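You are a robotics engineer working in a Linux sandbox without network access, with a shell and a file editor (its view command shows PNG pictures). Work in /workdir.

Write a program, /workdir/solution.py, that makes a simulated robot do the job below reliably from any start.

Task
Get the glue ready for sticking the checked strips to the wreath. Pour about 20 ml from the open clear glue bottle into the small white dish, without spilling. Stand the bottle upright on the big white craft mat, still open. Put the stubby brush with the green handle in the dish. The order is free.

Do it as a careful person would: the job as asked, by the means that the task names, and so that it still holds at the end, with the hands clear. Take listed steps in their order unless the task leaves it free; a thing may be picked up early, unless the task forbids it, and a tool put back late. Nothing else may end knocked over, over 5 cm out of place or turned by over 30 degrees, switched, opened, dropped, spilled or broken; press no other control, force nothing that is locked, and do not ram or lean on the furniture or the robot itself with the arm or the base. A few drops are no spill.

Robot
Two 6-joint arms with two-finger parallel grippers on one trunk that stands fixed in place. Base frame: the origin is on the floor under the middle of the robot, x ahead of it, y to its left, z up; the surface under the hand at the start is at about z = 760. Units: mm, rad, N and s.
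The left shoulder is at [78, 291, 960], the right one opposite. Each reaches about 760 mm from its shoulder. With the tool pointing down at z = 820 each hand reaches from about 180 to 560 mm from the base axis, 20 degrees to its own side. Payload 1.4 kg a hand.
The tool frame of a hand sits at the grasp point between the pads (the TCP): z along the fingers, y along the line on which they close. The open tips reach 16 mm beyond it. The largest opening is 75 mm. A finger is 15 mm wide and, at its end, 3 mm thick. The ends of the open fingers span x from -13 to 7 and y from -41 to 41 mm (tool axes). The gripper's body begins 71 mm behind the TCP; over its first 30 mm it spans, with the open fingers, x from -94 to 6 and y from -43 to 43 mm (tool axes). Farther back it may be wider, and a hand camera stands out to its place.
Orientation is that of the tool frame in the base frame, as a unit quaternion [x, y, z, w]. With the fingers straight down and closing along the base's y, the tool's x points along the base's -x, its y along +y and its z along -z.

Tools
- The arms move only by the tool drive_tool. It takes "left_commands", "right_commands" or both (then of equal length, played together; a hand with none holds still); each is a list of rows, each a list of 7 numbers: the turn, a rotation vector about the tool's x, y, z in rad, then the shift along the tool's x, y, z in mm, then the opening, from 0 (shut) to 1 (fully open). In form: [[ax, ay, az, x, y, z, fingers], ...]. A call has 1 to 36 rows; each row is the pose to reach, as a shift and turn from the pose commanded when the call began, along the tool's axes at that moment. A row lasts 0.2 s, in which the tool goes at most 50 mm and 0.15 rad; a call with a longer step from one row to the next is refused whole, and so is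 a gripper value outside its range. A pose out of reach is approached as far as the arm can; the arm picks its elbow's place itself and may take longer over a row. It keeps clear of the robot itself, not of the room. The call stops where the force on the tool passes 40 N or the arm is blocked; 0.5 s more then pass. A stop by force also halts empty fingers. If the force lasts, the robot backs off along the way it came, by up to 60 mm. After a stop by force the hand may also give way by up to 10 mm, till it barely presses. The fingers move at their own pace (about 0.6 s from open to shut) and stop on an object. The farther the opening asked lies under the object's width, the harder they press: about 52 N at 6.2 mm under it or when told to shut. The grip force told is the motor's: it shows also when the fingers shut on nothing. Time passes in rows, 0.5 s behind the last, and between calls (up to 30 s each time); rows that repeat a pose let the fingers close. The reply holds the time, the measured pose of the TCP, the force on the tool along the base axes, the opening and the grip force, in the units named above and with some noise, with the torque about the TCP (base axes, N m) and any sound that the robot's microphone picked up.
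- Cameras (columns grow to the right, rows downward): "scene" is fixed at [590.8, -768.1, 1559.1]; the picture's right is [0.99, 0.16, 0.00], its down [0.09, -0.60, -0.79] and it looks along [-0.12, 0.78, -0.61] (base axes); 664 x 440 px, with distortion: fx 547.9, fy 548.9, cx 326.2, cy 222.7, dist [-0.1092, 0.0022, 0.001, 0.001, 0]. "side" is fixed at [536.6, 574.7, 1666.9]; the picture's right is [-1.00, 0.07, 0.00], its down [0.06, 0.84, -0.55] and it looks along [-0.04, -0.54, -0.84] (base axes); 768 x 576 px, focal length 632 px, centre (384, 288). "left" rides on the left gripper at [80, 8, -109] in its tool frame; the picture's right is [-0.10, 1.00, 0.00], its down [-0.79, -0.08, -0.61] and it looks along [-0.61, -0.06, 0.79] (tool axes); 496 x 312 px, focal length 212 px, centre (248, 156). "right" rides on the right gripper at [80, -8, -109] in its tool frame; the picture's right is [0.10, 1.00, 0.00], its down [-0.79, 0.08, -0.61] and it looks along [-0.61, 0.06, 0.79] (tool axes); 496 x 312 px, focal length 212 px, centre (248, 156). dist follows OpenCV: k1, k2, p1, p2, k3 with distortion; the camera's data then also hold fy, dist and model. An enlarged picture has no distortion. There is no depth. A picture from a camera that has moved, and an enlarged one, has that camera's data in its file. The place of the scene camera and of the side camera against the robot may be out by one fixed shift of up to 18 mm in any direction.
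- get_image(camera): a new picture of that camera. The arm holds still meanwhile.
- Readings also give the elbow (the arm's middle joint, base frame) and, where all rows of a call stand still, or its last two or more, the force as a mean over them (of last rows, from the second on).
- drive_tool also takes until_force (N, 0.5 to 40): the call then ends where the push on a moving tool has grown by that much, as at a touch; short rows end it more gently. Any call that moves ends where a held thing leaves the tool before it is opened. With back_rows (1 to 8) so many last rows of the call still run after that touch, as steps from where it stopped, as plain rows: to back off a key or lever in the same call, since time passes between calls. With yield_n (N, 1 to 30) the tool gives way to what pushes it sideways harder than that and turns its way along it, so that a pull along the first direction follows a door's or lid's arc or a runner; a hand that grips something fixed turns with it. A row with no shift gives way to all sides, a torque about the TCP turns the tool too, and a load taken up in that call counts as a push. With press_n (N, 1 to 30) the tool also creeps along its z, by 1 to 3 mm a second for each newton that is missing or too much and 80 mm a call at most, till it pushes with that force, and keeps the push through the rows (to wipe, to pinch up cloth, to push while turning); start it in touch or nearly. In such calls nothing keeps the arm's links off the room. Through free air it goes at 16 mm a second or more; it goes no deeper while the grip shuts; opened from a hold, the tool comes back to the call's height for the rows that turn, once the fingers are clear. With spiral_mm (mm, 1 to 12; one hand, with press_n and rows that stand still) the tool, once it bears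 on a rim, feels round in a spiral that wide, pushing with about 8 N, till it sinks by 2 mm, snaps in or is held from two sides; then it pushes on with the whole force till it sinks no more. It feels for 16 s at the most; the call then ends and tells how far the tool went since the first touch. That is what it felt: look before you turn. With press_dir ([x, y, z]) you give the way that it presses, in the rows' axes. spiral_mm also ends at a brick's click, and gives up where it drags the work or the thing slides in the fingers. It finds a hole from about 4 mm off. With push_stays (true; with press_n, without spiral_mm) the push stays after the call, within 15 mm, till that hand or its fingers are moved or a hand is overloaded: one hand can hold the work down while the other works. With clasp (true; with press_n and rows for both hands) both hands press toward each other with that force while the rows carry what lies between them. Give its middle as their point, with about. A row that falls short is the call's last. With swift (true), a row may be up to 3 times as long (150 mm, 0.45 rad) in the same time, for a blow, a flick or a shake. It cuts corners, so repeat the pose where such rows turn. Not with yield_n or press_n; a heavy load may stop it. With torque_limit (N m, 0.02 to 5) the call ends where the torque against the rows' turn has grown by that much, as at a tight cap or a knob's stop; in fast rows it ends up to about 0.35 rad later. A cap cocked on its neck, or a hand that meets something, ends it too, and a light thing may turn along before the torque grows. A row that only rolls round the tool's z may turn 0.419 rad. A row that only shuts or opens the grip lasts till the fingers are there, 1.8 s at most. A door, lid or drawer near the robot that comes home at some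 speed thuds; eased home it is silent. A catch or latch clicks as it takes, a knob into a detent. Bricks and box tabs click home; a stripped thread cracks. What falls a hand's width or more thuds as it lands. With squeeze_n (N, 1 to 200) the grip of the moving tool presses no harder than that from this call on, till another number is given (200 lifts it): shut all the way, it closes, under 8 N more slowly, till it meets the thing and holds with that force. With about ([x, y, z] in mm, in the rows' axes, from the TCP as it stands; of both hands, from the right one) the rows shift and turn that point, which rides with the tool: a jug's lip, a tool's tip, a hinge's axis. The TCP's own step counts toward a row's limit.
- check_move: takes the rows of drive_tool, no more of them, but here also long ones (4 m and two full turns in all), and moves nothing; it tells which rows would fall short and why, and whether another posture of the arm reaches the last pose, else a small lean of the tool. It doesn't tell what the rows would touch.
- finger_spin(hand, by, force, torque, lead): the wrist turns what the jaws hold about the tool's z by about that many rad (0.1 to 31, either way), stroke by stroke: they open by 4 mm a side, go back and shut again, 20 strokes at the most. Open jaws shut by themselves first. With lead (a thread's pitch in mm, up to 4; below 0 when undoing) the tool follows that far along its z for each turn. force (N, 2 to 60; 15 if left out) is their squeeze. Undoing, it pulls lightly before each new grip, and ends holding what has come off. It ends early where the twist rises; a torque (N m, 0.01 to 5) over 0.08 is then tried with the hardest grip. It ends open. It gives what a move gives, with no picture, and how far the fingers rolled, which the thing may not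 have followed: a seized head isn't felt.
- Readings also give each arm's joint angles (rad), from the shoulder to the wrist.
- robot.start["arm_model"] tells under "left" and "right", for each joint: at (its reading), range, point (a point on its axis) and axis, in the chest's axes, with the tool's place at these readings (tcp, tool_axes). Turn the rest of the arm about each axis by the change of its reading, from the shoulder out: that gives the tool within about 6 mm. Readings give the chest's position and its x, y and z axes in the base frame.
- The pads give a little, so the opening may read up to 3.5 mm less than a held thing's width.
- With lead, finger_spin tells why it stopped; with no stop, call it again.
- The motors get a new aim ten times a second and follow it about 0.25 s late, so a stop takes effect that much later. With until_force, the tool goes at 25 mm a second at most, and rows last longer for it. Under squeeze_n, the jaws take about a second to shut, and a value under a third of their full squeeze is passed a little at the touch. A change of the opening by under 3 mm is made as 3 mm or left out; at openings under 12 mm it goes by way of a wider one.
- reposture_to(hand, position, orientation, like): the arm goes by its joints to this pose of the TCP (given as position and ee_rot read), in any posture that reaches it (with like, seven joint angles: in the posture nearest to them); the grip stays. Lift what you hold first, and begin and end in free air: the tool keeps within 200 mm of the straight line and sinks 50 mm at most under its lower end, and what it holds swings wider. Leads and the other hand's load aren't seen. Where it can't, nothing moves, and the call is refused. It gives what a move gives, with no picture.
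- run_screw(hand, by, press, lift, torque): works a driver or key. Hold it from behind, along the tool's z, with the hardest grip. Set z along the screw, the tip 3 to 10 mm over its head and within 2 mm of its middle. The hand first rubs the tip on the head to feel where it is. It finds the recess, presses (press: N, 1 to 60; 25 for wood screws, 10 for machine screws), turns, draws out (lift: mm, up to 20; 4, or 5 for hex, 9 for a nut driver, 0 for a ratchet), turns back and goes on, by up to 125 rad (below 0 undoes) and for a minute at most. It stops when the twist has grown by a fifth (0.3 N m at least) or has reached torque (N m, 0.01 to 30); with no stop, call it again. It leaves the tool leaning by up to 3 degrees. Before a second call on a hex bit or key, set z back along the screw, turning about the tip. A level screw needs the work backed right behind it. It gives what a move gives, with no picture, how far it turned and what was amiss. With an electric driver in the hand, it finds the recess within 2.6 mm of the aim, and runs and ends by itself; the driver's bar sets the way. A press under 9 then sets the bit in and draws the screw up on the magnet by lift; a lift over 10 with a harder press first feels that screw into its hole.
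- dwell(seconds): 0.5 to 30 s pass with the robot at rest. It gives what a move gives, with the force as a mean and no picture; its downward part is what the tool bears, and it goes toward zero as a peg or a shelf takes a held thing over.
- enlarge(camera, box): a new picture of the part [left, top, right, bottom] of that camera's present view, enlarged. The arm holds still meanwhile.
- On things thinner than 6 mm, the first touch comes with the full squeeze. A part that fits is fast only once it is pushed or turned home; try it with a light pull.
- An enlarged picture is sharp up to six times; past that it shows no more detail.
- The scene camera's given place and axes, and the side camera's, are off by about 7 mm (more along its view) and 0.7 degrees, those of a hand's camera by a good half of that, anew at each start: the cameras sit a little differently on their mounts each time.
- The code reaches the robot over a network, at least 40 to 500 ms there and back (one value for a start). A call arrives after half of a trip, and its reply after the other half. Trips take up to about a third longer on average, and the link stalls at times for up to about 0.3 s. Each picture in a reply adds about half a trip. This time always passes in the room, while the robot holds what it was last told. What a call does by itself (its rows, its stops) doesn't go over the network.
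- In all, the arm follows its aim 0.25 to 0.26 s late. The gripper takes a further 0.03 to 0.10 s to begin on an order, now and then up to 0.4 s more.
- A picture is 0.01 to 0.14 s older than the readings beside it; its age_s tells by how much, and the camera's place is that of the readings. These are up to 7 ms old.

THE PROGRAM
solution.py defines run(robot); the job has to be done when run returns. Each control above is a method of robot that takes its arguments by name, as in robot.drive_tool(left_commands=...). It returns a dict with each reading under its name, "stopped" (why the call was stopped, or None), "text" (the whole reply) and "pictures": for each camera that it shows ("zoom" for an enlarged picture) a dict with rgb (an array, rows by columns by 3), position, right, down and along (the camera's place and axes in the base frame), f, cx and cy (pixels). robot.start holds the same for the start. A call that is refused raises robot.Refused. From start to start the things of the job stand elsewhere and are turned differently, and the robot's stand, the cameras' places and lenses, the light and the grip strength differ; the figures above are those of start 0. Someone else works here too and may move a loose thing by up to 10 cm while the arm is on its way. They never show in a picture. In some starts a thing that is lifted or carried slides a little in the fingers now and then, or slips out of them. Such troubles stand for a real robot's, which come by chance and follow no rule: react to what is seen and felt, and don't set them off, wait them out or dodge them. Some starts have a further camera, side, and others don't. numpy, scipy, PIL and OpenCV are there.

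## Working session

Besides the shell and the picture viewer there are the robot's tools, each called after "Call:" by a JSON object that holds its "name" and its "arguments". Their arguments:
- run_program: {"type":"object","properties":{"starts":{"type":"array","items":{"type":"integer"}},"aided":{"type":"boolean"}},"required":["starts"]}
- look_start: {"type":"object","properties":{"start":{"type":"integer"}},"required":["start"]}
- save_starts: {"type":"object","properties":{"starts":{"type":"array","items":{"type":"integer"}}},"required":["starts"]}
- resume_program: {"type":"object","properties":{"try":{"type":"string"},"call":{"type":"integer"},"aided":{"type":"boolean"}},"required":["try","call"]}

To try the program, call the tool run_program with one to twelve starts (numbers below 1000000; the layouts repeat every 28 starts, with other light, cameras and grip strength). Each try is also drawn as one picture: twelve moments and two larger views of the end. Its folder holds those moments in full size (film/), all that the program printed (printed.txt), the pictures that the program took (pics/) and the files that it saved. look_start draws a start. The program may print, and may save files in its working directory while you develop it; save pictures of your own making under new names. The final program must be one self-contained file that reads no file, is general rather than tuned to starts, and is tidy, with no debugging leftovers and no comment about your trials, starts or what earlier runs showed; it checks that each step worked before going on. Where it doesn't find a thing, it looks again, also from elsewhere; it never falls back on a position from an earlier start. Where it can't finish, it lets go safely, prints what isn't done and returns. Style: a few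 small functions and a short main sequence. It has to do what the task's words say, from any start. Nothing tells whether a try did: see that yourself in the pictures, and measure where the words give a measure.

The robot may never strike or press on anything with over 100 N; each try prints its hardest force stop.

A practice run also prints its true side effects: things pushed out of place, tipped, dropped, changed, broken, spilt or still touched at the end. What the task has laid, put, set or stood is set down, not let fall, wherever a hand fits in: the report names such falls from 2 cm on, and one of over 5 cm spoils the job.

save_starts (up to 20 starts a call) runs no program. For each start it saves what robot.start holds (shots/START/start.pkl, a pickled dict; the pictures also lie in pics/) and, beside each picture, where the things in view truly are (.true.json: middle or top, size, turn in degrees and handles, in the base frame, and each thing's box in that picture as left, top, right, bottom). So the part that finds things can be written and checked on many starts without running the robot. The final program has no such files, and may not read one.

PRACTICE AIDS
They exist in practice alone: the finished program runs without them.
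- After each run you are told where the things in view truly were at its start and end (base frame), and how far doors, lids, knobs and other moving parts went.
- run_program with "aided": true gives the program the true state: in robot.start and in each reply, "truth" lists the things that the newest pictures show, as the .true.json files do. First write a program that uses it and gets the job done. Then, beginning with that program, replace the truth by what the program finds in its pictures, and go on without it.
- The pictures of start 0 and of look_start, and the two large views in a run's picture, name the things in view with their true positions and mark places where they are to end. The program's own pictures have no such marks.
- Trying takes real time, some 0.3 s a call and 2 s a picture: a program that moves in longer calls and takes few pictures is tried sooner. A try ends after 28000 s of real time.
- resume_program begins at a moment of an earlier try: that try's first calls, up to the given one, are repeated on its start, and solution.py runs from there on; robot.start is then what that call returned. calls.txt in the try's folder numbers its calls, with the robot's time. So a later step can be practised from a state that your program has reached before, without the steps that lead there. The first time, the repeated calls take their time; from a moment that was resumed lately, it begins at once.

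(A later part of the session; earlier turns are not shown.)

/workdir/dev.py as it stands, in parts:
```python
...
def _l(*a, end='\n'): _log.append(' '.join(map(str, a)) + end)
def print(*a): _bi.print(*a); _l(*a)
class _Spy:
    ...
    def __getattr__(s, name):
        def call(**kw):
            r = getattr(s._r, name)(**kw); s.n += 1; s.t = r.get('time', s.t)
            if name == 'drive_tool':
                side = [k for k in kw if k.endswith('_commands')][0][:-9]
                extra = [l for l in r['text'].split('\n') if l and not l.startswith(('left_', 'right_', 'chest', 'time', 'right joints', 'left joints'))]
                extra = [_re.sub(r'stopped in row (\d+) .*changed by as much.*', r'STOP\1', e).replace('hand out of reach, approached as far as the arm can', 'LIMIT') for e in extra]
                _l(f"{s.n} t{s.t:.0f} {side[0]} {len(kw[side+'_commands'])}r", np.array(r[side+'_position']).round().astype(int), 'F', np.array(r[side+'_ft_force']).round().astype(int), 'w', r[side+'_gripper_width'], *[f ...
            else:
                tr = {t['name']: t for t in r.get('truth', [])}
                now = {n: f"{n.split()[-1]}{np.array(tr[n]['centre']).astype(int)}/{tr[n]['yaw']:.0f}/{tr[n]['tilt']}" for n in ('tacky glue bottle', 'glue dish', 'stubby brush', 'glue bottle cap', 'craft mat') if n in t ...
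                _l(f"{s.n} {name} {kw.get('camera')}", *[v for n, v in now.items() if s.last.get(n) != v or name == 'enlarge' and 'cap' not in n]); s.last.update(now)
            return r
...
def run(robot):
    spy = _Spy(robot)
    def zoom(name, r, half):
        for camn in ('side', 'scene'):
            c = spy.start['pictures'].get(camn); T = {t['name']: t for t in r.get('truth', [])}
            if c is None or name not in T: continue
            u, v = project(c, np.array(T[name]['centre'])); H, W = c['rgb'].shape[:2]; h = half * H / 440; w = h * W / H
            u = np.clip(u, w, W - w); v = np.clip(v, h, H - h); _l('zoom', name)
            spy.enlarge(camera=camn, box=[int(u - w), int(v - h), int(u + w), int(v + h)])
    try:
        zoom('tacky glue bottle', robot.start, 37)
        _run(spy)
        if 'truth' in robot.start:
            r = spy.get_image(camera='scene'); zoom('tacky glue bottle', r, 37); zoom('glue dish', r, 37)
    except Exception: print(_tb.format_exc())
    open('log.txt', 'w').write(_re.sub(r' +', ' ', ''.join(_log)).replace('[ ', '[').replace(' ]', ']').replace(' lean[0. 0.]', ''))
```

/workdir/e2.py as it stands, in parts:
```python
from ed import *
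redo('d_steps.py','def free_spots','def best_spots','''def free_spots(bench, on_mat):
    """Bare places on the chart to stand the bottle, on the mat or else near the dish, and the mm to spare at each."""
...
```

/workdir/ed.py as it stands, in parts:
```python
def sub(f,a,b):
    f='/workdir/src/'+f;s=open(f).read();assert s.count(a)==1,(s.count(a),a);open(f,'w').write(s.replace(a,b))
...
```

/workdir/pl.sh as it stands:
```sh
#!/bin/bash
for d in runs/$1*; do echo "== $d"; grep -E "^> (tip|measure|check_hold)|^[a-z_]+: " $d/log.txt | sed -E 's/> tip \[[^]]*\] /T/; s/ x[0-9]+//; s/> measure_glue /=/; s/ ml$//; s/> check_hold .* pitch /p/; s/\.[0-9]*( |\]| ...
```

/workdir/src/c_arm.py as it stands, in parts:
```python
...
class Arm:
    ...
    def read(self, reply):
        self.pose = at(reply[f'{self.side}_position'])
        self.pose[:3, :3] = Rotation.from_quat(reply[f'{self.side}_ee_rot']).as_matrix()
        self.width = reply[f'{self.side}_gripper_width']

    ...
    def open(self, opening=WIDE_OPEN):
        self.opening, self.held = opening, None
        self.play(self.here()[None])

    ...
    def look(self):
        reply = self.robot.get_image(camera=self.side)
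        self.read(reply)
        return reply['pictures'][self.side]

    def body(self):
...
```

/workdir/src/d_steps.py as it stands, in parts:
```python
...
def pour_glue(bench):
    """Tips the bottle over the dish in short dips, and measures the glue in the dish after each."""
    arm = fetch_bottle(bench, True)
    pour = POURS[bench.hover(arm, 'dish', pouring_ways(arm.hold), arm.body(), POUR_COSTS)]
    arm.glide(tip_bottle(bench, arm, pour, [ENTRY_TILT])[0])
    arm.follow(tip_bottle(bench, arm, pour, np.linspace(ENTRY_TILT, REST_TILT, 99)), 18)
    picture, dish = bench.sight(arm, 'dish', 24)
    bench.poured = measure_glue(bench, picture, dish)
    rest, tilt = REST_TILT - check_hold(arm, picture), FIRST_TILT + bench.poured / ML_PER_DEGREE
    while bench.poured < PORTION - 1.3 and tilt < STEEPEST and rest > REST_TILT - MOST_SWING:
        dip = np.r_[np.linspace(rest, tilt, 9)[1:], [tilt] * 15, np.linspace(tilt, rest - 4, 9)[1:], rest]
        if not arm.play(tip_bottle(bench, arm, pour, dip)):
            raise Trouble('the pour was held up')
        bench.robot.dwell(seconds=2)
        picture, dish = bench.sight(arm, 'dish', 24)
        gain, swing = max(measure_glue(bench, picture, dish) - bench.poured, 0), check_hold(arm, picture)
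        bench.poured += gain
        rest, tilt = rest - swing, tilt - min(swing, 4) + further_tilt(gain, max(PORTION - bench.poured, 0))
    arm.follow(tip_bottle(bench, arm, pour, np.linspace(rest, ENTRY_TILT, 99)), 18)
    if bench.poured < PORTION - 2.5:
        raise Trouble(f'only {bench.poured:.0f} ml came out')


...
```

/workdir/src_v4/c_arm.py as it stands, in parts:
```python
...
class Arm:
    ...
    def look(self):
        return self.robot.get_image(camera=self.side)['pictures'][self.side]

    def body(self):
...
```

Call:
{"name": "run_program", "arguments": {"starts": [34,28,30,33,35,36], "aided": true}}

```text
start 34: the program ran to its end; ended at 25 s after 8 calls; force stops 0; side effects: none; picture: runs/022_start34/film.png
truly, at the start (base frame, mm): tacky glue bottle middle [361.0, -59.0, 818.0], turned 153.0 degrees; glue dish middle [392.0, 84.0, 775.0], turned 66.0 degrees; craft mat middle [783.0, 52.0, 761.0], turned -90.0 degrees; stubby brush middle [290.0, -141.0, 767.0], turned 150.0 degrees; glue bottle cap middle [350.0, -280.0, 779.0], turned -90.0 degrees; spring clamp middle [493.0, 205.0, 765.0], turned -75.0 degrees; fifth clamp jaw middle [505.0, 212.0, 765.0], turned to -0.0 degrees (shut 0.0, open 34.0); spring clamp middle [513.0, 270.0, 765.0], turned -24.0 degrees; fourth clamp jaw middle [515.0, 283.0, 765.0], turned to -0.0 degrees (shut 0.0, open 34.0); spring clamp middle [506.0, 323.0, 765.0], turned 22.0 degrees; third clamp jaw middle [498.0, 334.0, 765.0], turned to -0.0 degrees (shut 0.0, open 34.0); spring clamp middle [512.0, 379.0, 765.0], turned -12.0 degrees; glue stick middle [573.0, -348.0, 774.0], slid to 0.0 (shut 0.0, open 60.0); second clamp jaw middle [512.0, 393.0, 765.0],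 turned to -0.0 degrees (shut 0.0, open 34.0); spring clamp middle [510.0, 428.0, 765.0], turned 10.0 degrees; first clamp jaw middle [504.0, 441.0, 765.0], turned to -0.0 degrees (shut 0.0, open 34.0)
truly, at the end (base frame, mm): tacky glue bottle middle [361.0, -59.0, 818.0], turned 153.0 degrees; glue dish middle [392.0, 84.0, 775.0], turned 66.0 degrees; craft mat middle [783.0, 52.0, 761.0], turned -90.0 degrees; stubby brush middle [290.0, -141.0, 767.0], turned 150.0 degrees; glue bottle cap middle [350.0, -280.0, 779.0], turned -90.0 degrees; spring clamp middle [493.0, 205.0, 765.0], turned -75.0 degrees; fifth clamp jaw middle [505.0, 212.0, 765.0], turned to -0.0 degrees (shut 0.0, open 34.0); glue stick middle [573.0, -348.0, 774.0], slid to 0.0 (shut 0.0, open 60.0); spring clamp middle [513.0, 270.0, 765.0], turned -24.0 degrees; fourth clamp jaw middle [515.0, 283.0, 765.0], turned to -0.0 degrees (shut 0.0, open 34.0)
truly, parts that move: fifth clamp jaw turns from 0 (shut) to 34 (open) degrees: -0 at the start, -0 to -0 on the way, -0 at the end; fourth clamp jaw turns from 0 (shut) to 34 (open) degrees: -0 at the start, -0 to -0 on the way, -0 at the end; third clamp jaw turns from 0 (shut) to 34 (open) degrees: -0 at the start, -0 to -0 on the way, -0 at the end; glue stick slides from 0 (shut) to 60 (open) mm: 0 at the start, 0 to 0 on the way, 0 at the end; second clamp jaw turns from 0 (shut) to 34 (open) degrees: -0 at the start, -0 to -0 on the way, -0 at the end; first clamp jaw turns from 0 (shut) to 34 (open) degrees: -0 at the start, -0 to -0 on the way, -0 at the end; glue gun switch slides from 0 (shut) to 6 (open) mm: -0 at the start, -0 to -0 on the way, -0 at the end; glue gun trigger turns from 0 (shut) to 17 (open) degrees: -0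 at the start, -0 to -0 on the way, -0 at the end
Traceback (most recent call last):
  File "solution.py", line 1102, in run
    _run(spy)
    ~~~~^^^^^
  File "solution.py", line 1029, in run
    if not attempt(bench, step):
           ~~~~~~~^^^^^^^^^^^^^
  File "solution.py", line 1017, in attempt
    step(bench)
    ~~~~^^^^^^^
  File "solution.py", line 832, in pour_glue
    arm = fetch_bottle(bench, True)
  File "solution.py", line 801, in fetch_bottle
    take_bottle(bench, arm, hold)
    ~~~~~~~~~~~^^^^^^^^^^^^^^^^^^
  File "solution.py", line 765, in take_bottle
    _, before, grasp, _ = ways[bench.hover(arm, 'bottle', ways, hand_balls(WIDE_OPEN))]
                               ~~~~~~~~~~~^^^^^^^^^^^^^^^^^^^^^^^^^^^^^^^^^^^^^^^^^^^^
  File "solution.py", line 1088, in _h
    k = _hover(s, arm, name, ways, body, cost); _l('> hover', name, arm.side, k, (PINCHES if len(ways) == len(PINCHES) else DRAWS)[k] if name == 'brush' else '', 'ease', s.ease(arm, s.place(name) @ ways[k], body)); return k
  File "solution.py", line 665, in hover
    self.sight(arm, name, 52)
    ~~~~~~~~~~^^^^^^^^^^^^^^^
  File "solution.py", line 1084, in _s
    o = _sight(s, arm, name, reach); _l('> offset', s.offset, f'view {s.view(arm, name, arm.pose[None])[0]:.2f}'); return o
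  File "solution.py", line 630, in sight
    picture, expected = arm.look(), self.place(name)
                        ~~~~~~~~^^
  File "solution.py", line 496, in look
    self.read(reply)
    ~~~~~~~~~^^^^^^^
  File "solution.py", line 418, in read
    self.pose = at(reply[f'{self.side}_position'])
                   ~~~~~^^^^^^^^^^^^^^^^^^^^^^^^^
KeyError: 'right_position'

start 28: the program ran to its end; ended at 24 s after 9 calls; force stops 0; side effects: none; picture: runs/022_start28/film.png
truly, at the start (base frame, mm): tacky glue bottle middle [399.0, -186.0, 818.0], turned 26.0 degrees; glue dish middle [399.0, 126.0, 775.0], turned 29.0 degrees; craft mat middle [783.0, 52.0, 761.0], turned -90.0 degrees; stubby brush middle [381.0, -19.0, 767.0], turned -60.0 degrees; glue bottle cap middle [350.0, -280.0, 779.0], turned -90.0 degrees; spring clamp middle [493.0, 205.0, 765.0], turned -75.0 degrees; fifth clamp jaw middle [505.0, 212.0, 765.0], turned to -0.0 degrees (shut 0.0, open 34.0); spring clamp middle [513.0, 270.0, 765.0], turned -24.0 degrees; fourth clamp jaw middle [515.0, 283.0, 765.0], turned to -0.0 degrees (shut 0.0, open 34.0); spring clamp middle [506.0, 323.0, 765.0], turned 22.0 degrees; third clamp jaw middle [498.0, 334.0, 765.0], turned to -0.0 degrees (shut 0.0, open 34.0); spring clamp middle [512.0, 379.0, 765.0], turned -12.0 degrees; second clamp jaw middle [512.0, 393.0, 765.0], turned to -0.0 degrees (shut 0.0, open 34.0); spring clamp middle [510.0, 428.0, 765.0], turned 10.0 degrees; glue stick middle [573.0, -348.0, 774.0], slid to 0.0 (shut 0.0, open 60.0); first clamp jaw middle [504.0, 441.0, 765.0], turned to -0.0 degrees (shut 0.0, open 34.0)
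truly, at the end (base frame, mm): tacky glue bottle middle [399.0, -186.0, 818.0], turned 26.0 degrees; glue dish middle [399.0, 126.0, 775.0], turned 29.0 degrees; craft mat middle [783.0, 52.0, 761.0], turned -90.0 degrees; stubby brush middle [381.0, -19.0, 767.0], turned -60.0 degrees; glue bottle cap middle [350.0, -280.0, 779.0], turned -90.0 degrees; glue stick middle [573.0, -348.0, 774.0], slid to 0.0 (shut 0.0, open 60.0); glue gun middle [686.0, -382.0, 774.0], turned 6.0 degrees; glue gun switch middle [624.0, -427.0, 789.0], slid to -0.0 (shut 0.0, open 6.0); glue gun trigger middle [666.0, -377.0, 774.0], turned to -0.0 degrees (shut 0.0, open 17.0); clear ruler middle [723.0, -247.0, 763.0], turned -85.0 degrees; spring clamp middle [493.0, 205.0, 765.0], turned -75.0 degrees; fifth clamp jaw middle [505.0, 212.0, 765.0], turned to -0.0 degrees (shut 0.0, open 34.0)
truly, parts that move: fifth clamp jaw turns from 0 (shut) to 34 (open) degrees: -0 at the start, -0 to -0 on the way, -0 at the end; fourth clamp jaw turns from 0 (shut) to 34 (open) degrees: -0 at the start, -0 to -0 on the way, -0 at the end; third clamp jaw turns from 0 (shut) to 34 (open) degrees: -0 at the start, -0 to -0 on the way, -0 at the end; second clamp jaw turns from 0 (shut) to 34 (open) degrees: -0 at the start, -0 to -0 on the way, -0 at the end; glue stick slides from 0 (shut) to 60 (open) mm: 0 at the start, 0 to 0 on the way, 0 at the end; first clamp jaw turns from 0 (shut) to 34 (open) degrees: -0 at the start, -0 to -0 on the way, -0 at the end; glue gun switch slides from 0 (shut) to 6 (open) mm: -0 at the start, -0 to -0 on the way, -0 at the end; glue gun trigger turns from 0 (shut) to 17 (open) degrees: -0 at the start, -0 to -0 on the way, -0 at the end
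Traceback (most recent call last):
  File "solution.py", line 1102, in run
    _run(spy)
    ~~~~^^^^^
  File "solution.py", line 1029, in run
    if not attempt(bench, step):
           ~~~~~~~^^^^^^^^^^^^^
  File "solution.py", line 1017, in attempt
    step(bench)
    ~~~~^^^^^^^
  File "solution.py", line 832, in pour_glue
    arm = fetch_bottle(bench, True)
  File "solution.py", line 801, in fetch_bottle
    take_bottle(bench, arm, hold)
    ~~~~~~~~~~~^^^^^^^^^^^^^^^^^^
  File "solution.py", line 765, in take_bottle
    _, before, grasp, _ = ways[bench.hover(arm, 'bottle', ways, hand_balls(WIDE_OPEN))]
                               ~~~~~~~~~~~^^^^^^^^^^^^^^^^^^^^^^^^^^^^^^^^^^^^^^^^^^^^
  File "solution.py", line 1088, in _h
    k = _hover(s, arm, name, ways, body, cost); _l('> hover', name, arm.side, k, (PINCHES if len(ways) == len(PINCHES) else DRAWS)[k] if name == 'brush' else '', 'ease', s.ease(arm, s.place(name) @ ways[k], body)); return k
  File "solution.py", line 665, in hover
    self.sight(arm, name, 52)
    ~~~~~~~~~~^^^^^^^^^^^^^^^
  File "solution.py", line 1084, in _s
    o = _sight(s, arm, name, reach); _l('> offset', s.offset, f'view {s.view(arm, name, arm.pose[None])[0]:.2f}'); return o
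  File "solution.py", line 630, in sight
    picture, expected = arm.look(), self.place(name)
                        ~~~~~~~~^^
  File "solution.py", line 496, in look
    self.read(reply)
    ~~~~~~~~~^^^^^^^
  File "solution.py", line 418, in read
    self.pose = at(reply[f'{self.side}_position'])
                   ~~~~~^^^^^^^^^^^^^^^^^^^^^^^^^
KeyError: 'right_position'

start 30: the program ran to its end; ended at 24 s after 8 calls; force stops 0; side effects: none; picture: runs/022_start30/film.png
truly, at the start (base frame, mm): tacky glue bottle middle [369.0, -86.0, 818.0], turned -125.0 degrees; glue dish middle [350.0, 129.0, 775.0], turned -106.0 degrees; craft mat middle [733.0, 52.0, 761.0], turned -90.0 degrees; stubby brush middle [333.0, -159.0, 767.0], turned 160.0 degrees; glue bottle cap middle [300.0, -280.0, 779.0], turned -90.0 degrees; spring clamp middle [443.0, 205.0, 765.0], turned -75.0 degrees; fifth clamp jaw middle [455.0, 212.0, 765.0], turned to -0.0 degrees (shut 0.0, open 34.0); spring clamp middle [463.0, 270.0, 765.0], turned -24.0 degrees; glue stick middle [523.0, -348.0, 774.0], slid to 0.0 (shut 0.0, open 60.0); fourth clamp jaw middle [465.0, 283.0, 765.0], turned to -0.0 degrees (shut 0.0, open 34.0); spring clamp middle [456.0, 323.0, 765.0], turned 22.0 degrees; third clamp jaw middle [448.0, 334.0, 765.0], turned to -0.0 degrees (shut 0.0, open 34.0); spring clamp middle [462.0, 379.0, 765.0], turned -12.0 degrees; second clamp jaw middle [462.0, 393.0, 765.0], turned to -0.0 degrees (shut 0.0, open 34.0); glue gun middle [636.0, -382.0, 774.0], turned 6.0 degrees
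truly, at the end (base frame, mm): tacky glue bottle middle [369.0, -86.0, 818.0], turned -125.0 degrees; glue dish middle [350.0, 129.0, 775.0], turned -106.0 degrees; craft mat middle [733.0, 52.0, 761.0], turned -90.0 degrees; stubby brush middle [333.0, -159.0, 767.0], turned 160.0 degrees; glue bottle cap middle [300.0, -280.0, 779.0], turned -90.0 degrees; spring clamp middle [443.0, 205.0, 765.0], turned -75.0 degrees; fifth clamp jaw middle [455.0, 212.0, 765.0], turned to -0.0 degrees (shut 0.0, open 34.0); spring clamp middle [463.0, 270.0, 765.0], turned -24.0 degrees; glue stick middle [523.0, -348.0, 774.0], slid to 0.0 (shut 0.0, open 60.0); fourth clamp jaw middle [465.0, 283.0, 765.0], turned to -0.0 degrees (shut 0.0, open 34.0); clear ruler middle [673.0, -247.0, 763.0], turned -85.0 degrees; thread tangle middle [753.0, -4.0, 764.0]; near fabric edge middle [705.0, 142.0, 771.0], its own corners [[689.0, 152.0, 764.0], [641.0, -39.0, 763.0], [681.0, -45.0, 765.0], [720.0, 143.0, 772.0]], 67% lying open; spring clamp middle [456.0, 323.0, 765.0], turned 22.0 degrees; glue gun middle [636.0, -382.0, 774.0], turned 6.0 degrees; loose thread middle [777.0, -11.0, 763.0]
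truly, parts that move: fifth clamp jaw turns from 0 (shut) to 34 (open) degrees: -0 at the start, -0 to -0 on the way, -0 at the end; glue stick slides from 0 (shut) to 60 (open) mm: 0 at the start, 0 to 0 on the way, 0 at the end; fourth clamp jaw turns from 0 (shut) to 34 (open) degrees: -0 at the start, -0 to -0 on the way, -0 at the end; third clamp jaw turns from 0 (shut) to 34 (open) degrees: -0 at the start, -0 to -0 on the way, -0 at the end; second clamp jaw turns from 0 (shut) to 34 (open) degrees: -0 at the start, -0 to -0 on the way, -0 at the end; first clamp jaw turns from 0 (shut) to 34 (open) degrees: -0 at the start, -0 to -0 on the way, -0 at the end
Traceback (most recent call last):
  File "solution.py", line 1102, in run
    _run(spy)
    ~~~~^^^^^
  File "solution.py", line 1029, in run
    if not attempt(bench, step):
           ~~~~~~~^^^^^^^^^^^^^
  File "solution.py", line 1017, in attempt
    step(bench)
    ~~~~^^^^^^^
  File "solution.py", line 832, in pour_glue
    arm = fetch_bottle(bench, True)
  File "solution.py", line 801, in fetch_bottle
    take_bottle(bench, arm, hold)
    ~~~~~~~~~~~^^^^^^^^^^^^^^^^^^
  File "solution.py", line 765, in take_bottle
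    _, before, grasp, _ = ways[bench.hover(arm, 'bottle', ways, hand_balls(WIDE_OPEN))]
                               ~~~~~~~~~~~^^^^^^^^^^^^^^^^^^^^^^^^^^^^^^^^^^^^^^^^^^^^
  File "solution.py", line 1088, in _h
    k = _hover(s, arm, name, ways, body, cost); _l('> hover', name, arm.side, k, (PINCHES if len(ways) == len(PINCHES) else DRAWS)[k] if name == 'brush' else '', 'ease', s.ease(arm, s.place(name) @ ways[k], body)); return k
  File "solution.py", line 665, in hover
    self.sight(arm, name, 52)
    ~~~~~~~~~~^^^^^^^^^^^^^^^
  File "solution.py", line 1084, in _s
    o = _sight(s, arm, name, reach); _l('> offset', s.offset, f'view {s.view(arm, name, arm.pose[None])[0]:.2f}'); return o
  File "solution.py", line 630, in sight
    picture, expected = arm.look(), self.place(name)
                        ~~~~~~~~^^
  File "solution.py", line 496, in look
    self.read(reply)
    ~~~~~~~~~^^^^^^^
  File "solution.py", line 418, in read
    self.pose = at(reply[f'{self.side}_position'])
                   ~~~~~^^^^^^^^^^^^^^^^^^^^^^^^^
KeyError: 'left_position'

start 33: the program ran to its end; ended at 22 s after 8 calls; force stops 0; side effects: none; picture: runs/022_start33/film.png
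truly, at the start (base frame, mm): tacky glue bottle middle [371.0, -169.0, 818.0], turned -139.0 degrees; glue dish middle [288.0, 101.0, 775.0], turned 3.0 degrees; craft mat middle [733.0, 102.0, 761.0], turned -90.0 degrees; stubby brush middle [276.0, -29.0, 767.0], turned -77.0 degrees; glue bottle cap middle [300.0, -230.0, 779.0], turned -90.0 degrees; spring clamp middle [443.0, 255.0, 765.0], turned -75.0 degrees; fifth clamp jaw middle [455.0, 262.0, 765.0], turned to -0.0 degrees (shut 0.0, open 34.0); spring clamp middle [463.0, 320.0, 765.0], turned -24.0 degrees; fourth clamp jaw middle [465.0, 333.0, 765.0], turned to -0.0 degrees (shut 0.0, open 34.0); spring clamp middle [456.0, 373.0, 765.0], turned 22.0 degrees; glue stick middle [523.0, -298.0, 774.0], slid to 0.0 (shut 0.0, open 60.0); third clamp jaw middle [448.0, 384.0, 765.0], turned to -0.0 degrees (shut 0.0, open 34.0); spring clamp middle [462.0, 429.0, 765.0], turned -12.0 degrees; second clamp jaw middle [462.0, 443.0, 765.0], turned to -0.0 degrees (shut 0.0, open 34.0); glue gun middle [636.0, -332.0, 774.0], turned 6.0 degrees; glue gun switch middle [574.0, -377.0, 789.0], slid to -0.0 (shut 0.0, open 6.0)
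truly, at the end (base frame, mm): tacky glue bottle middle [371.0, -169.0, 818.0], turned -139.0 degrees; glue dish middle [288.0, 101.0, 775.0], turned 3.0 degrees; craft mat middle [733.0, 102.0, 761.0], turned -90.0 degrees; stubby brush middle [276.0, -29.0, 767.0], turned -77.0 degrees; glue bottle cap middle [300.0, -230.0, 779.0], turned -90.0 degrees; glue stick middle [523.0, -298.0, 774.0], slid to 0.0 (shut 0.0, open 60.0); glue gun switch middle [574.0, -377.0, 789.0], slid to -0.0 (shut 0.0, open 6.0); glue gun middle [636.0, -332.0, 774.0], turned 6.0 degrees; glue gun trigger middle [616.0, -327.0, 774.0], turned to -0.0 degrees (shut 0.0, open 17.0); clear ruler middle [673.0, -197.0, 763.0], turned -85.0 degrees
truly, parts that move: fifth clamp jaw turns from 0 (shut) to 34 (open) degrees: -0 at the start, -0 to -0 on the way, -0 at the end; fourth clamp jaw turns from 0 (shut) to 34 (open) degrees: -0 at the start, -0 to -0 on the way, -0 at the end; glue stick slides from 0 (shut) to 60 (open) mm: 0 at the start, 0 to 0 on the way, 0 at the end; third clamp jaw turns from 0 (shut) to 34 (open) degrees: -0 at the start, -0 to -0 on the way, -0 at the end; second clamp jaw turns from 0 (shut) to 34 (open) degrees: -0 at the start, -0 to -0 on the way, -0 at the end; glue gun switch slides from 0 (shut) to 6 (open) mm: -0 at the start, -0 to -0 on the way, -0 at the end; glue gun trigger turns from 0 (shut) to 17 (open) degrees: -0 at the start, -0 to -0 on the way, -0 at the end
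Traceback (most recent call last):
  File "solution.py", line 1102, in run
    _run(spy)
    ~~~~^^^^^
  File "solution.py", line 1029, in run
    if not attempt(bench, step):
           ~~~~~~~^^^^^^^^^^^^^
  File "solution.py", line 1017, in attempt
    step(bench)
    ~~~~^^^^^^^
  File "solution.py", line 832, in pour_glue
    arm = fetch_bottle(bench, True)
  File "solution.py", line 801, in fetch_bottle
    take_bottle(bench, arm, hold)
    ~~~~~~~~~~~^^^^^^^^^^^^^^^^^^
  File "solution.py", line 765, in take_bottle
    _, before, grasp, _ = ways[bench.hover(arm, 'bottle', ways, hand_balls(WIDE_OPEN))]
                               ~~~~~~~~~~~^^^^^^^^^^^^^^^^^^^^^^^^^^^^^^^^^^^^^^^^^^^^
  File "solution.py", line 1088, in _h
    k = _hover(s, arm, name, ways, body, cost); _l('> hover', name, arm.side, k, (PINCHES if len(ways) == len(PINCHES) else DRAWS)[k] if name == 'brush' else '', 'ease', s.ease(arm, s.place(name) @ ways[k], body)); return k
  File "solution.py", line 665, in hover
    self.sight(arm, name, 52)
    ~~~~~~~~~~^^^^^^^^^^^^^^^
  File "solution.py", line 1084, in _s
    o = _sight(s, arm, name, reach); _l('> offset', s.offset, f'view {s.view(arm, name, arm.pose[None])[0]:.2f}'); return o
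  File "solution.py", line 630, in sight
    picture, expected = arm.look(), self.place(name)
                        ~~~~~~~~^^
  File "solution.py", line 496, in look
    self.read(reply)
    ~~~~~~~~~^^^^^^^
  File "solution.py", line 418, in read
    self.pose = at(reply[f'{self.side}_position'])
                   ~~~~~^^^^^^^^^^^^^^^^^^^^^^^^^
KeyError: 'right_position'

start 35: the program ran to its end; ended at 19 s after 8 calls; force stops 0; side effects: none; picture: runs/022_start35/film.png
truly, at the start (base frame, mm): tacky glue bottle middle [296.0, -213.0, 818.0], turned 110.0 degrees; glue dish middle [325.0, 53.0, 775.0], turned -171.0 degrees; craft mat middle [733.0, 2.0, 761.0], turned -90.0 degrees; stubby brush middle [269.0, -89.0, 767.0], turned -72.0 degrees; glue bottle cap middle [300.0, -330.0, 779.0], turned -90.0 degrees; spring clamp middle [443.0, 155.0, 765.0], turned -75.0 degrees; fifth clamp jaw middle [455.0, 162.0, 765.0], turned to -0.0 degrees (shut 0.0, open 34.0); spring clamp middle [463.0, 220.0, 765.0], turned -24.0 degrees; fourth clamp jaw middle [465.0, 233.0, 765.0], turned to -0.0 degrees (shut 0.0, open 34.0); spring clamp middle [456.0, 273.0, 765.0], turned 22.0 degrees; third clamp jaw middle [448.0, 284.0, 765.0], turned to -0.0 degrees (shut 0.0, open 34.0); spring clamp middle [462.0, 329.0, 765.0], turned -12.0 degrees; second clamp jaw middle [461.0, 343.0, 765.0], turned to -0.0 degrees (shut 0.0, open 34.0); glue stick middle [523.0, -398.0, 774.0], slid to 0.0 (shut 0.0, open 60.0); spring clamp middle [460.0, 378.0, 765.0], turned 10.0 degrees; first clamp jaw middle [454.0, 391.0, 765.0], turned to -0.0 degrees (shut 0.0, open 34.0)
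truly, at the end (base frame, mm): tacky glue bottle middle [296.0, -213.0, 818.0], turned 110.0 degrees; glue dish middle [325.0, 53.0, 775.0], turned -171.0 degrees; craft mat middle [733.0, 2.0, 761.0], turned -90.0 degrees; stubby brush middle [269.0, -89.0, 767.0], turned -72.0 degrees; glue bottle cap middle [300.0, -330.0, 779.0], turned -90.0 degrees; glue stick middle [523.0, -398.0, 774.0], slid to 0.0 (shut 0.0, open 60.0); glue gun middle [637.0, -432.0, 774.0], turned 6.0 degrees; glue gun switch middle [574.0, -477.0, 789.0], slid to -0.0 (shut 0.0, open 6.0); glue gun trigger middle [616.0, -427.0, 774.0], turned to -0.0 degrees (shut 0.0, open 17.0); clear ruler middle [673.0, -297.0, 763.0], turned -85.0 degrees
truly, parts that move: fifth clamp jaw turns from 0 (shut) to 34 (open) degrees: -0 at the start, -0 to -0 on the way, -0 at the end; fourth clamp jaw turns from 0 (shut) to 34 (open) degrees: -0 at the start, -0 to -0 on the way, -0 at the end; third clamp jaw turns from 0 (shut) to 34 (open) degrees: -0 at the start, -0 to -0 on the way, -0 at the end; second clamp jaw turns from 0 (shut) to 34 (open) degrees: -0 at the start, -0 to -0 on the way, -0 at the end; glue stick slides from 0 (shut) to 60 (open) mm: 0 at the start, 0 to 0 on the way, 0 at the end; first clamp jaw turns from 0 (shut) to 34 (open) degrees: -0 at the start, -0 to -0 on the way, -0 at the end; glue gun switch slides from 0 (shut) to 6 (open) mm: -0 at the start, -0 to -0 on the way, -0 at the end; glue gun trigger turns from 0 (shut) to 17 (open) degrees: -0 at the start, -0 to -0 on the way, -0 at the end
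Traceback (most recent call last):
  File "solution.py", line 1102, in run
    _run(spy)
    ~~~~^^^^^
  File "solution.py", line 1029, in run
    if not attempt(bench, step):
           ~~~~~~~^^^^^^^^^^^^^
  File "solution.py", line 1017, in attempt
    step(bench)
    ~~~~^^^^^^^
  File "solution.py", line 832, in pour_glue
    arm = fetch_bottle(bench, True)
  File "solution.py", line 801, in fetch_bottle
    take_bottle(bench, arm, hold)
    ~~~~~~~~~~~^^^^^^^^^^^^^^^^^^
  File "solution.py", line 765, in take_bottle
    _, before, grasp, _ = ways[bench.hover(arm, 'bottle', ways, hand_balls(WIDE_OPEN))]
                               ~~~~~~~~~~~^^^^^^^^^^^^^^^^^^^^^^^^^^^^^^^^^^^^^^^^^^^^
  File "solution.py", line 1088, in _h
    k = _hover(s, arm, name, ways, body, cost); _l('> hover', name, arm.side, k, (PINCHES if len(ways) == len(PINCHES) else DRAWS)[k] if name == 'brush' else '', 'ease', s.ease(arm, s.place(name) @ ways[k], body)); return k
  File "solution.py", line 665, in hover
    self.sight(arm, name, 52)
    ~~~~~~~~~~^^^^^^^^^^^^^^^
  File "solution.py", line 1084, in _s
    o = _sight(s, arm, name, reach); _l('> offset', s.offset, f'view {s.view(arm, name, arm.pose[None])[0]:.2f}'); return o
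  File "solution.py", line 630, in sight
    picture, expected = arm.look(), self.place(name)
                        ~~~~~~~~^^
  File "solution.py", line 496, in look
    self.read(reply)
    ~~~~~~~~~^^^^^^^
  File "solution.py", line 418, in read
    self.pose = at(reply[f'{self.side}_position'])
                   ~~~~~^^^^^^^^^^^^^^^^^^^^^^^^^
KeyError: 'right_position'

start 36: the program ran to its end; ended at 24 s after 8 calls; force stops 0; side effects: none; picture: runs/022_start36/film.png
truly, at the start (base frame, mm): tacky glue bottle middle [323.0, -273.0, 818.0], turned 47.0 degrees; glue dish middle [417.0, 22.0, 775.0], turned 93.0 degrees; craft mat middle [683.0, 2.0, 761.0], turned -90.0 degrees; stubby brush middle [365.0, -130.0, 767.0], turned 141.0 degrees; glue bottle cap middle [250.0, -330.0, 779.0], turned -90.0 degrees; spring clamp middle [393.0, 155.0, 765.0], turned -75.0 degrees; fifth clamp jaw middle [405.0, 162.0, 765.0], turned to -0.0 degrees (shut 0.0, open 34.0); spring clamp middle [413.0, 220.0, 765.0], turned -24.0 degrees; fourth clamp jaw middle [415.0, 233.0, 765.0], turned to -0.0 degrees (shut 0.0, open 34.0); spring clamp middle [406.0, 273.0, 765.0], turned 22.0 degrees; third clamp jaw middle [398.0, 284.0, 765.0], turned to -0.0 degrees (shut 0.0, open 34.0); glue stick middle [473.0, -398.0, 774.0], slid to 0.0 (shut 0.0, open 60.0); spring clamp middle [412.0, 329.0, 765.0], turned -12.0 degrees; second clamp jaw middle [411.0, 343.0, 765.0], turned to -0.0 degrees (shut 0.0, open 34.0); spring clamp middle [410.0, 378.0, 765.0], turned 10.0 degrees; glue gun middle [587.0, -432.0, 774.0], turned 6.0 degrees
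truly, at the end (base frame, mm): tacky glue bottle middle [323.0, -273.0, 818.0], turned 47.0 degrees; glue dish middle [417.0, 22.0, 775.0], turned 93.0 degrees; craft mat middle [683.0, 2.0, 761.0], turned -90.0 degrees; stubby brush middle [365.0, -130.0, 767.0], turned 141.0 degrees; glue bottle cap middle [250.0, -330.0, 779.0], turned -90.0 degrees; glue stick middle [473.0, -398.0, 774.0], slid to 0.0 (shut 0.0, open 60.0); glue gun middle [587.0, -432.0, 774.0], turned 6.0 degrees; glue gun switch middle [524.0, -477.0, 789.0], slid to -0.0 (shut 0.0, open 6.0); glue gun trigger middle [566.0, -427.0, 774.0], turned to -0.0 degrees (shut 0.0, open 17.0); clear ruler middle [623.0, -297.0, 763.0], turned -85.0 degrees
truly, parts that move: fifth clamp jaw turns from 0 (shut) to 34 (open) degrees: -0 at the start, -0 to -0 on the way, -0 at the end; fourth clamp jaw turns from 0 (shut) to 34 (open) degrees: -0 at the start, -0 to -0 on the way, -0 at the end; third clamp jaw turns from 0 (shut) to 34 (open) degrees: -0 at the start, -0 to -0 on the way, -0 at the end; glue stick slides from 0 (shut) to 60 (open) mm: 0 at the start, 0 to 0 on the way, 0 at the end; second clamp jaw turns from 0 (shut) to 34 (open) degrees: -0 at the start, -0 to -0 on the way, -0 at the end; glue gun switch slides from 0 (shut) to 6 (open) mm: -0 at the start, -0 to -0 on the way, -0 at the end; glue gun trigger turns from 0 (shut) to 17 (open) degrees: -0 at the start, -0 to -0 on the way, -0 at the end
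Traceback (most recent call last):
  File "solution.py", line 1102, in run
    _run(spy)
    ~~~~^^^^^
  File "solution.py", line 1029, in run
    if not attempt(bench, step):
           ~~~~~~~^^^^^^^^^^^^^
  File "solution.py", line 1017, in attempt
    step(bench)
    ~~~~^^^^^^^
  File "solution.py", line 832, in pour_glue
    arm = fetch_bottle(bench, True)
  File "solution.py", line 801, in fetch_bottle
    take_bottle(bench, arm, hold)
    ~~~~~~~~~~~^^^^^^^^^^^^^^^^^^
  File "solution.py", line 765, in take_bottle
    _, before, grasp, _ = ways[bench.hover(arm, 'bottle', ways, hand_balls(WIDE_OPEN))]
                               ~~~~~~~~~~~^^^^^^^^^^^^^^^^^^^^^^^^^^^^^^^^^^^^^^^^^^^^
  File "solution.py", line 1088, in _h
    k = _hover(s, arm, name, ways, body, cost); _l('> hover', name, arm.side, k, (PINCHES if len(ways) == len(PINCHES) else DRAWS)[k] if name == 'brush' else '', 'ease', s.ease(arm, s.place(name) @ ways[k], body)); return k
  File "solution.py", line 665, in hover
    self.sight(arm, name, 52)
    ~~~~~~~~~~^^^^^^^^^^^^^^^
  File "solution.py", line 1084, in _s
    o = _sight(s, arm, name, reach); _l('> offset', s.offset, f'view {s.view(arm, name, arm.pose[None])[0]:.2f}'); return o
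  File "solution.py", line 630, in sight
    picture, expected = arm.look(), self.place(name)
                        ~~~~~~~~^^
  File "solution.py", line 496, in look
    self.read(reply)
    ~~~~~~~~~^^^^^^^
  File "solution.py", line 418, in read
    self.pose = at(reply[f'{self.side}_position'])
                   ~~~~~^^^^^^^^^^^^^^^^^^^^^^^^^
KeyError: 'right_position'
```

```bash
cd /workdir && ./pl.sh 022 900
```

```text
== runs/022_start28

== runs/022_start30

== runs/022_start33

== runs/022_start34

== runs/022_start35

== runs/022_start36
```

```bash
cd /workdir && python3 - <<'EOF'
from ed import *
sub('c_arm.py',"""        reply = self.robot.get_image(camera=self.side)
        self.read(reply)
        return reply['pictures'][self.side]
""","""        return self.robot.get_image(camera=self.side)['pictures'][self.side]
""")
sub('d_steps.py',"        bench.robot.dwell(seconds=2)\n","        arm.read(bench.robot.dwell(seconds=2))\n")
s=open('dev.py').read()
s=s.replace("            r = getattr(s._r, name)(**kw); s.n += 1;","            if s.n > 330: raise RuntimeError('too long')\n            r = getattr(s._r, name)(**kw); s.n += 1;")
s=s.replace("except Exception: print(_tb.format_exc())","except Exception: _l(_tb.format_exc()); print(_tb.format_exc()[-160:])")
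open('dev.py','w').write(s)
EOF
./mk.sh
```

```text
(no output)
```

Call:
{"name": "run_program", "arguments": {"starts": [34], "aided": true}}

```text
start 34: the program ran to its end; ended at 432 s after 148 calls; force stops 0; side effects: none; picture: runs/023_start34/film.png
truly, at the start (base frame, mm): tacky glue bottle middle [361.0, -59.0, 818.0], turned 153.0 degrees; glue dish middle [392.0, 84.0, 775.0], turned 66.0 degrees; craft mat middle [783.0, 52.0, 761.0], turned -90.0 degrees; stubby brush middle [290.0, -141.0, 767.0], turned 150.0 degrees; glue bottle cap middle [350.0, -280.0, 779.0], turned -90.0 degrees; spring clamp middle [493.0, 205.0, 765.0], turned -75.0 degrees; fifth clamp jaw middle [505.0, 212.0, 765.0], turned to -0.0 degrees (shut 0.0, open 34.0); spring clamp middle [513.0, 270.0, 765.0], turned -24.0 degrees; fourth clamp jaw middle [515.0, 283.0, 765.0], turned to -0.0 degrees (shut 0.0, open 34.0); spring clamp middle [506.0, 323.0, 765.0], turned 22.0 degrees; third clamp jaw middle [498.0, 334.0, 765.0], turned to -0.0 degrees (shut 0.0, open 34.0); spring clamp middle [512.0, 379.0, 765.0], turned -12.0 degrees; glue stick middle [573.0, -348.0, 774.0], slid to 0.0 (shut 0.0, open 60.0); second clamp jaw middle [512.0, 393.0, 765.0], turned to -0.0 degrees (shut 0.0, open 34.0); spring clamp middle [510.0, 428.0, 765.0], turned 10.0 degrees; first clamp jaw middle [504.0, 441.0, 765.0], turned to -0.0 degrees (shut 0.0, open 34.0)
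truly, at the end (base frame, mm): tacky glue bottle middle [641.0, 280.0, 820.0], turned 36.0 degrees; glue dish middle [393.0, 84.0, 775.0], turned 66.0 degrees; craft mat middle [783.0, 52.0, 761.0], turned -90.0 degrees; stubby brush middle [401.0, 82.0, 785.0], turned 166.0 degrees
truly, parts that move: fifth clamp jaw turns from 0 (shut) to 34 (open) degrees: -0 at the start, -0 to -0 on the way, -0 at the end; fourth clamp jaw turns from 0 (shut) to 34 (open) degrees: -0 at the start, -0 to -0 on the way, -0 at the end; third clamp jaw turns from 0 (shut) to 34 (open) degrees: -0 at the start, -0 to -0 on the way, -0 at the end; glue stick slides from 0 (shut) to 60 (open) mm: 0 at the start, 0 to 0 on the way, 0 at the end; second clamp jaw turns from 0 (shut) to 34 (open) degrees: -0 at the start, -0 to -0 on the way, -0 at the end; first clamp jaw turns from 0 (shut) to 34 (open) degrees: -0 at the start, -0 to -0 on the way, -0 at the end; glue gun switch slides from 0 (shut) to 6 (open) mm: -0 at the start, -0 to -0 on the way, -0 at the end; glue gun trigger turns from 0 (shut) to 17 (open) degrees: -0 at the start, -0 to -0 on the way, -0 at the end
pour_glue: the bottle left the fingers
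put_brush: the brush left the fingers
The dish holds about 19.7 ml of glue.
```

```bash
cd /workdir && ./pl.sh 023 900
```

```text
== runs/023_start34
p51 pour_glue: the bottle left the fingersp55=0p57 T76=0p56 T79=0p55 T83=3p55 T85=3p55 T87=10p57 T87=16p57 T86=17p57 T87=19p57p55 put_brush: the brush left the fingers 
```

```bash
cd /workdir && grep -B7 -A3 "left the fingers" runs/023_start34/log.txt | cut -c1-150; grep -A3 -B2 "press=3" runs/023_start34/log.txt | head -12 | cut -c1-120; ls -l --time-style=full-iso runs/023_start34/solution.py runs/023_start34/film.png sol.py | cut -c30-
```

```text
14 t36 r 7r [351 -37 836] F [-1 0 2] w 74.9 err [-1 3 3] 1.1d
15 t37 r 1r [352 -40 832] F [0 0 2] w 74.9 err [0 0 -1] 1.1d
16 t40 r 1r [352 -41 832] F [-1 2 2] w 44.9 squee=25 err [0 0 0] 1.0d
17 get_image right bottle[361 -58 818]/153/1
> check_hold 1.1 grip at [-1.8 3.4 67.7] pitch 51.1
18 t44 r 9r [350 -46 886] F [0 0 -3] w 44.5 err [-1 -5 -11] 1.3d
19 t49 r 11r [366 124 912] F [5 9 1] w 9.0 stopped in row 11 (right hand): the held thing left the tool; the commanded pose is now the measured one er
pour_glue: the bottle left the fingers
20 t51 r 1r [365 122 912] F [-2 -4 -1] w 49.9 err [-1 -1 0] 0.5d
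21 t52 r 3r [366 124 945] F [-5 -8 -2] w 49.9 err [1 2 5] 0.4d
22 t57 r 22r [377 -497 990] F [4 -1 2] w 49.9 err [-2 0 -5] 0.8d
--
107 get_image right
> find_brush 0.92 [306.7 -143.5 760.3] yaw151
> offset [17.1 23.9 0.3] view 1.00
108 t339 r 1r [312 -145 776] F [3 0 7] w 51.1 err [2 0 0] 0.5d
109 t344 r 12r [315 -141 776] F [2 0 7] w 28.5 press=3 squee=12 err [3 4 -1] 2.0d
110 t346 r 8r [304 -147 822] F [-1 -1 -2] w 28.5 err [-11 -6 -14] 1.0d
111 t349 r 20r [357 -74 871] F [-2 -1 -1] w 0.4 stopped in row 8 (right hand): the held thing left the tool; the commanded pose is now the measured on
put_brush: the brush left the fingers
112 t351 r 1r [358 -75 871] F [1 0 0] w 50.3 err [0 0 0] 0.0d
113 t353 r 6r [357 -76 933] F [0 -1 -2] w 50.3 err [0 -1 -7] 0.9d
114 t358 r 22r [-10 -514 983] F [-1 -3 1] w 50.3 err [2 -4 6] 0.6d
> check_hold -1.7 grip at [0.4 -0.1 67.9] pitch 55.4
86 t270 l 4r [638 278 857] F [0 1 1] w 44.9 err [3 0 5] 1.3d
87 t275 l 18r [640 277 823] F [0 0 3] w 44.5 press=3 err [2 -1 -35] 0.7d
88 t280 l 18r [642 276 822] F [-1 0 4] w 44.5 press=3 err [2 -2 -1] 1.9d
89 t281 l 1r [641 277 811] F [0 0 2] w 74.5 err [0 2 -11] 1.1d
90 t283 l 10r [618 307 852] F [1 -2 -2] w 74.5 err [-5 -1 -23] 1.1d
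91 t286 l 7r [624 308 965] F [4 1 2] w 74.5 err [1 1 14] 0.8d
--
> offset [19.3 23.8 6.] view 1.00
104 t328 r 3r [313 -146 814] F [0 1 2] w 51.1 err [1 -1 1] 0.5d
105 t332 r 18r [312 -146 777] F [-1 0 4] w 51.1 press=3 err [0 1 -37] 0.5d
106 t337 r 18r [312 -145 776] F [-3 -2 7] w 51.1 press=3 err [0 0 0] 0.5d
530 1970-01-01 00:00:00.000000000 +0000 runs/023_start34/film.png
646 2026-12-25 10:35:24.478190417 +0000 runs/023_start34/solution.py
572 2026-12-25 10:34:37.531549379 +0000 sol.py
```

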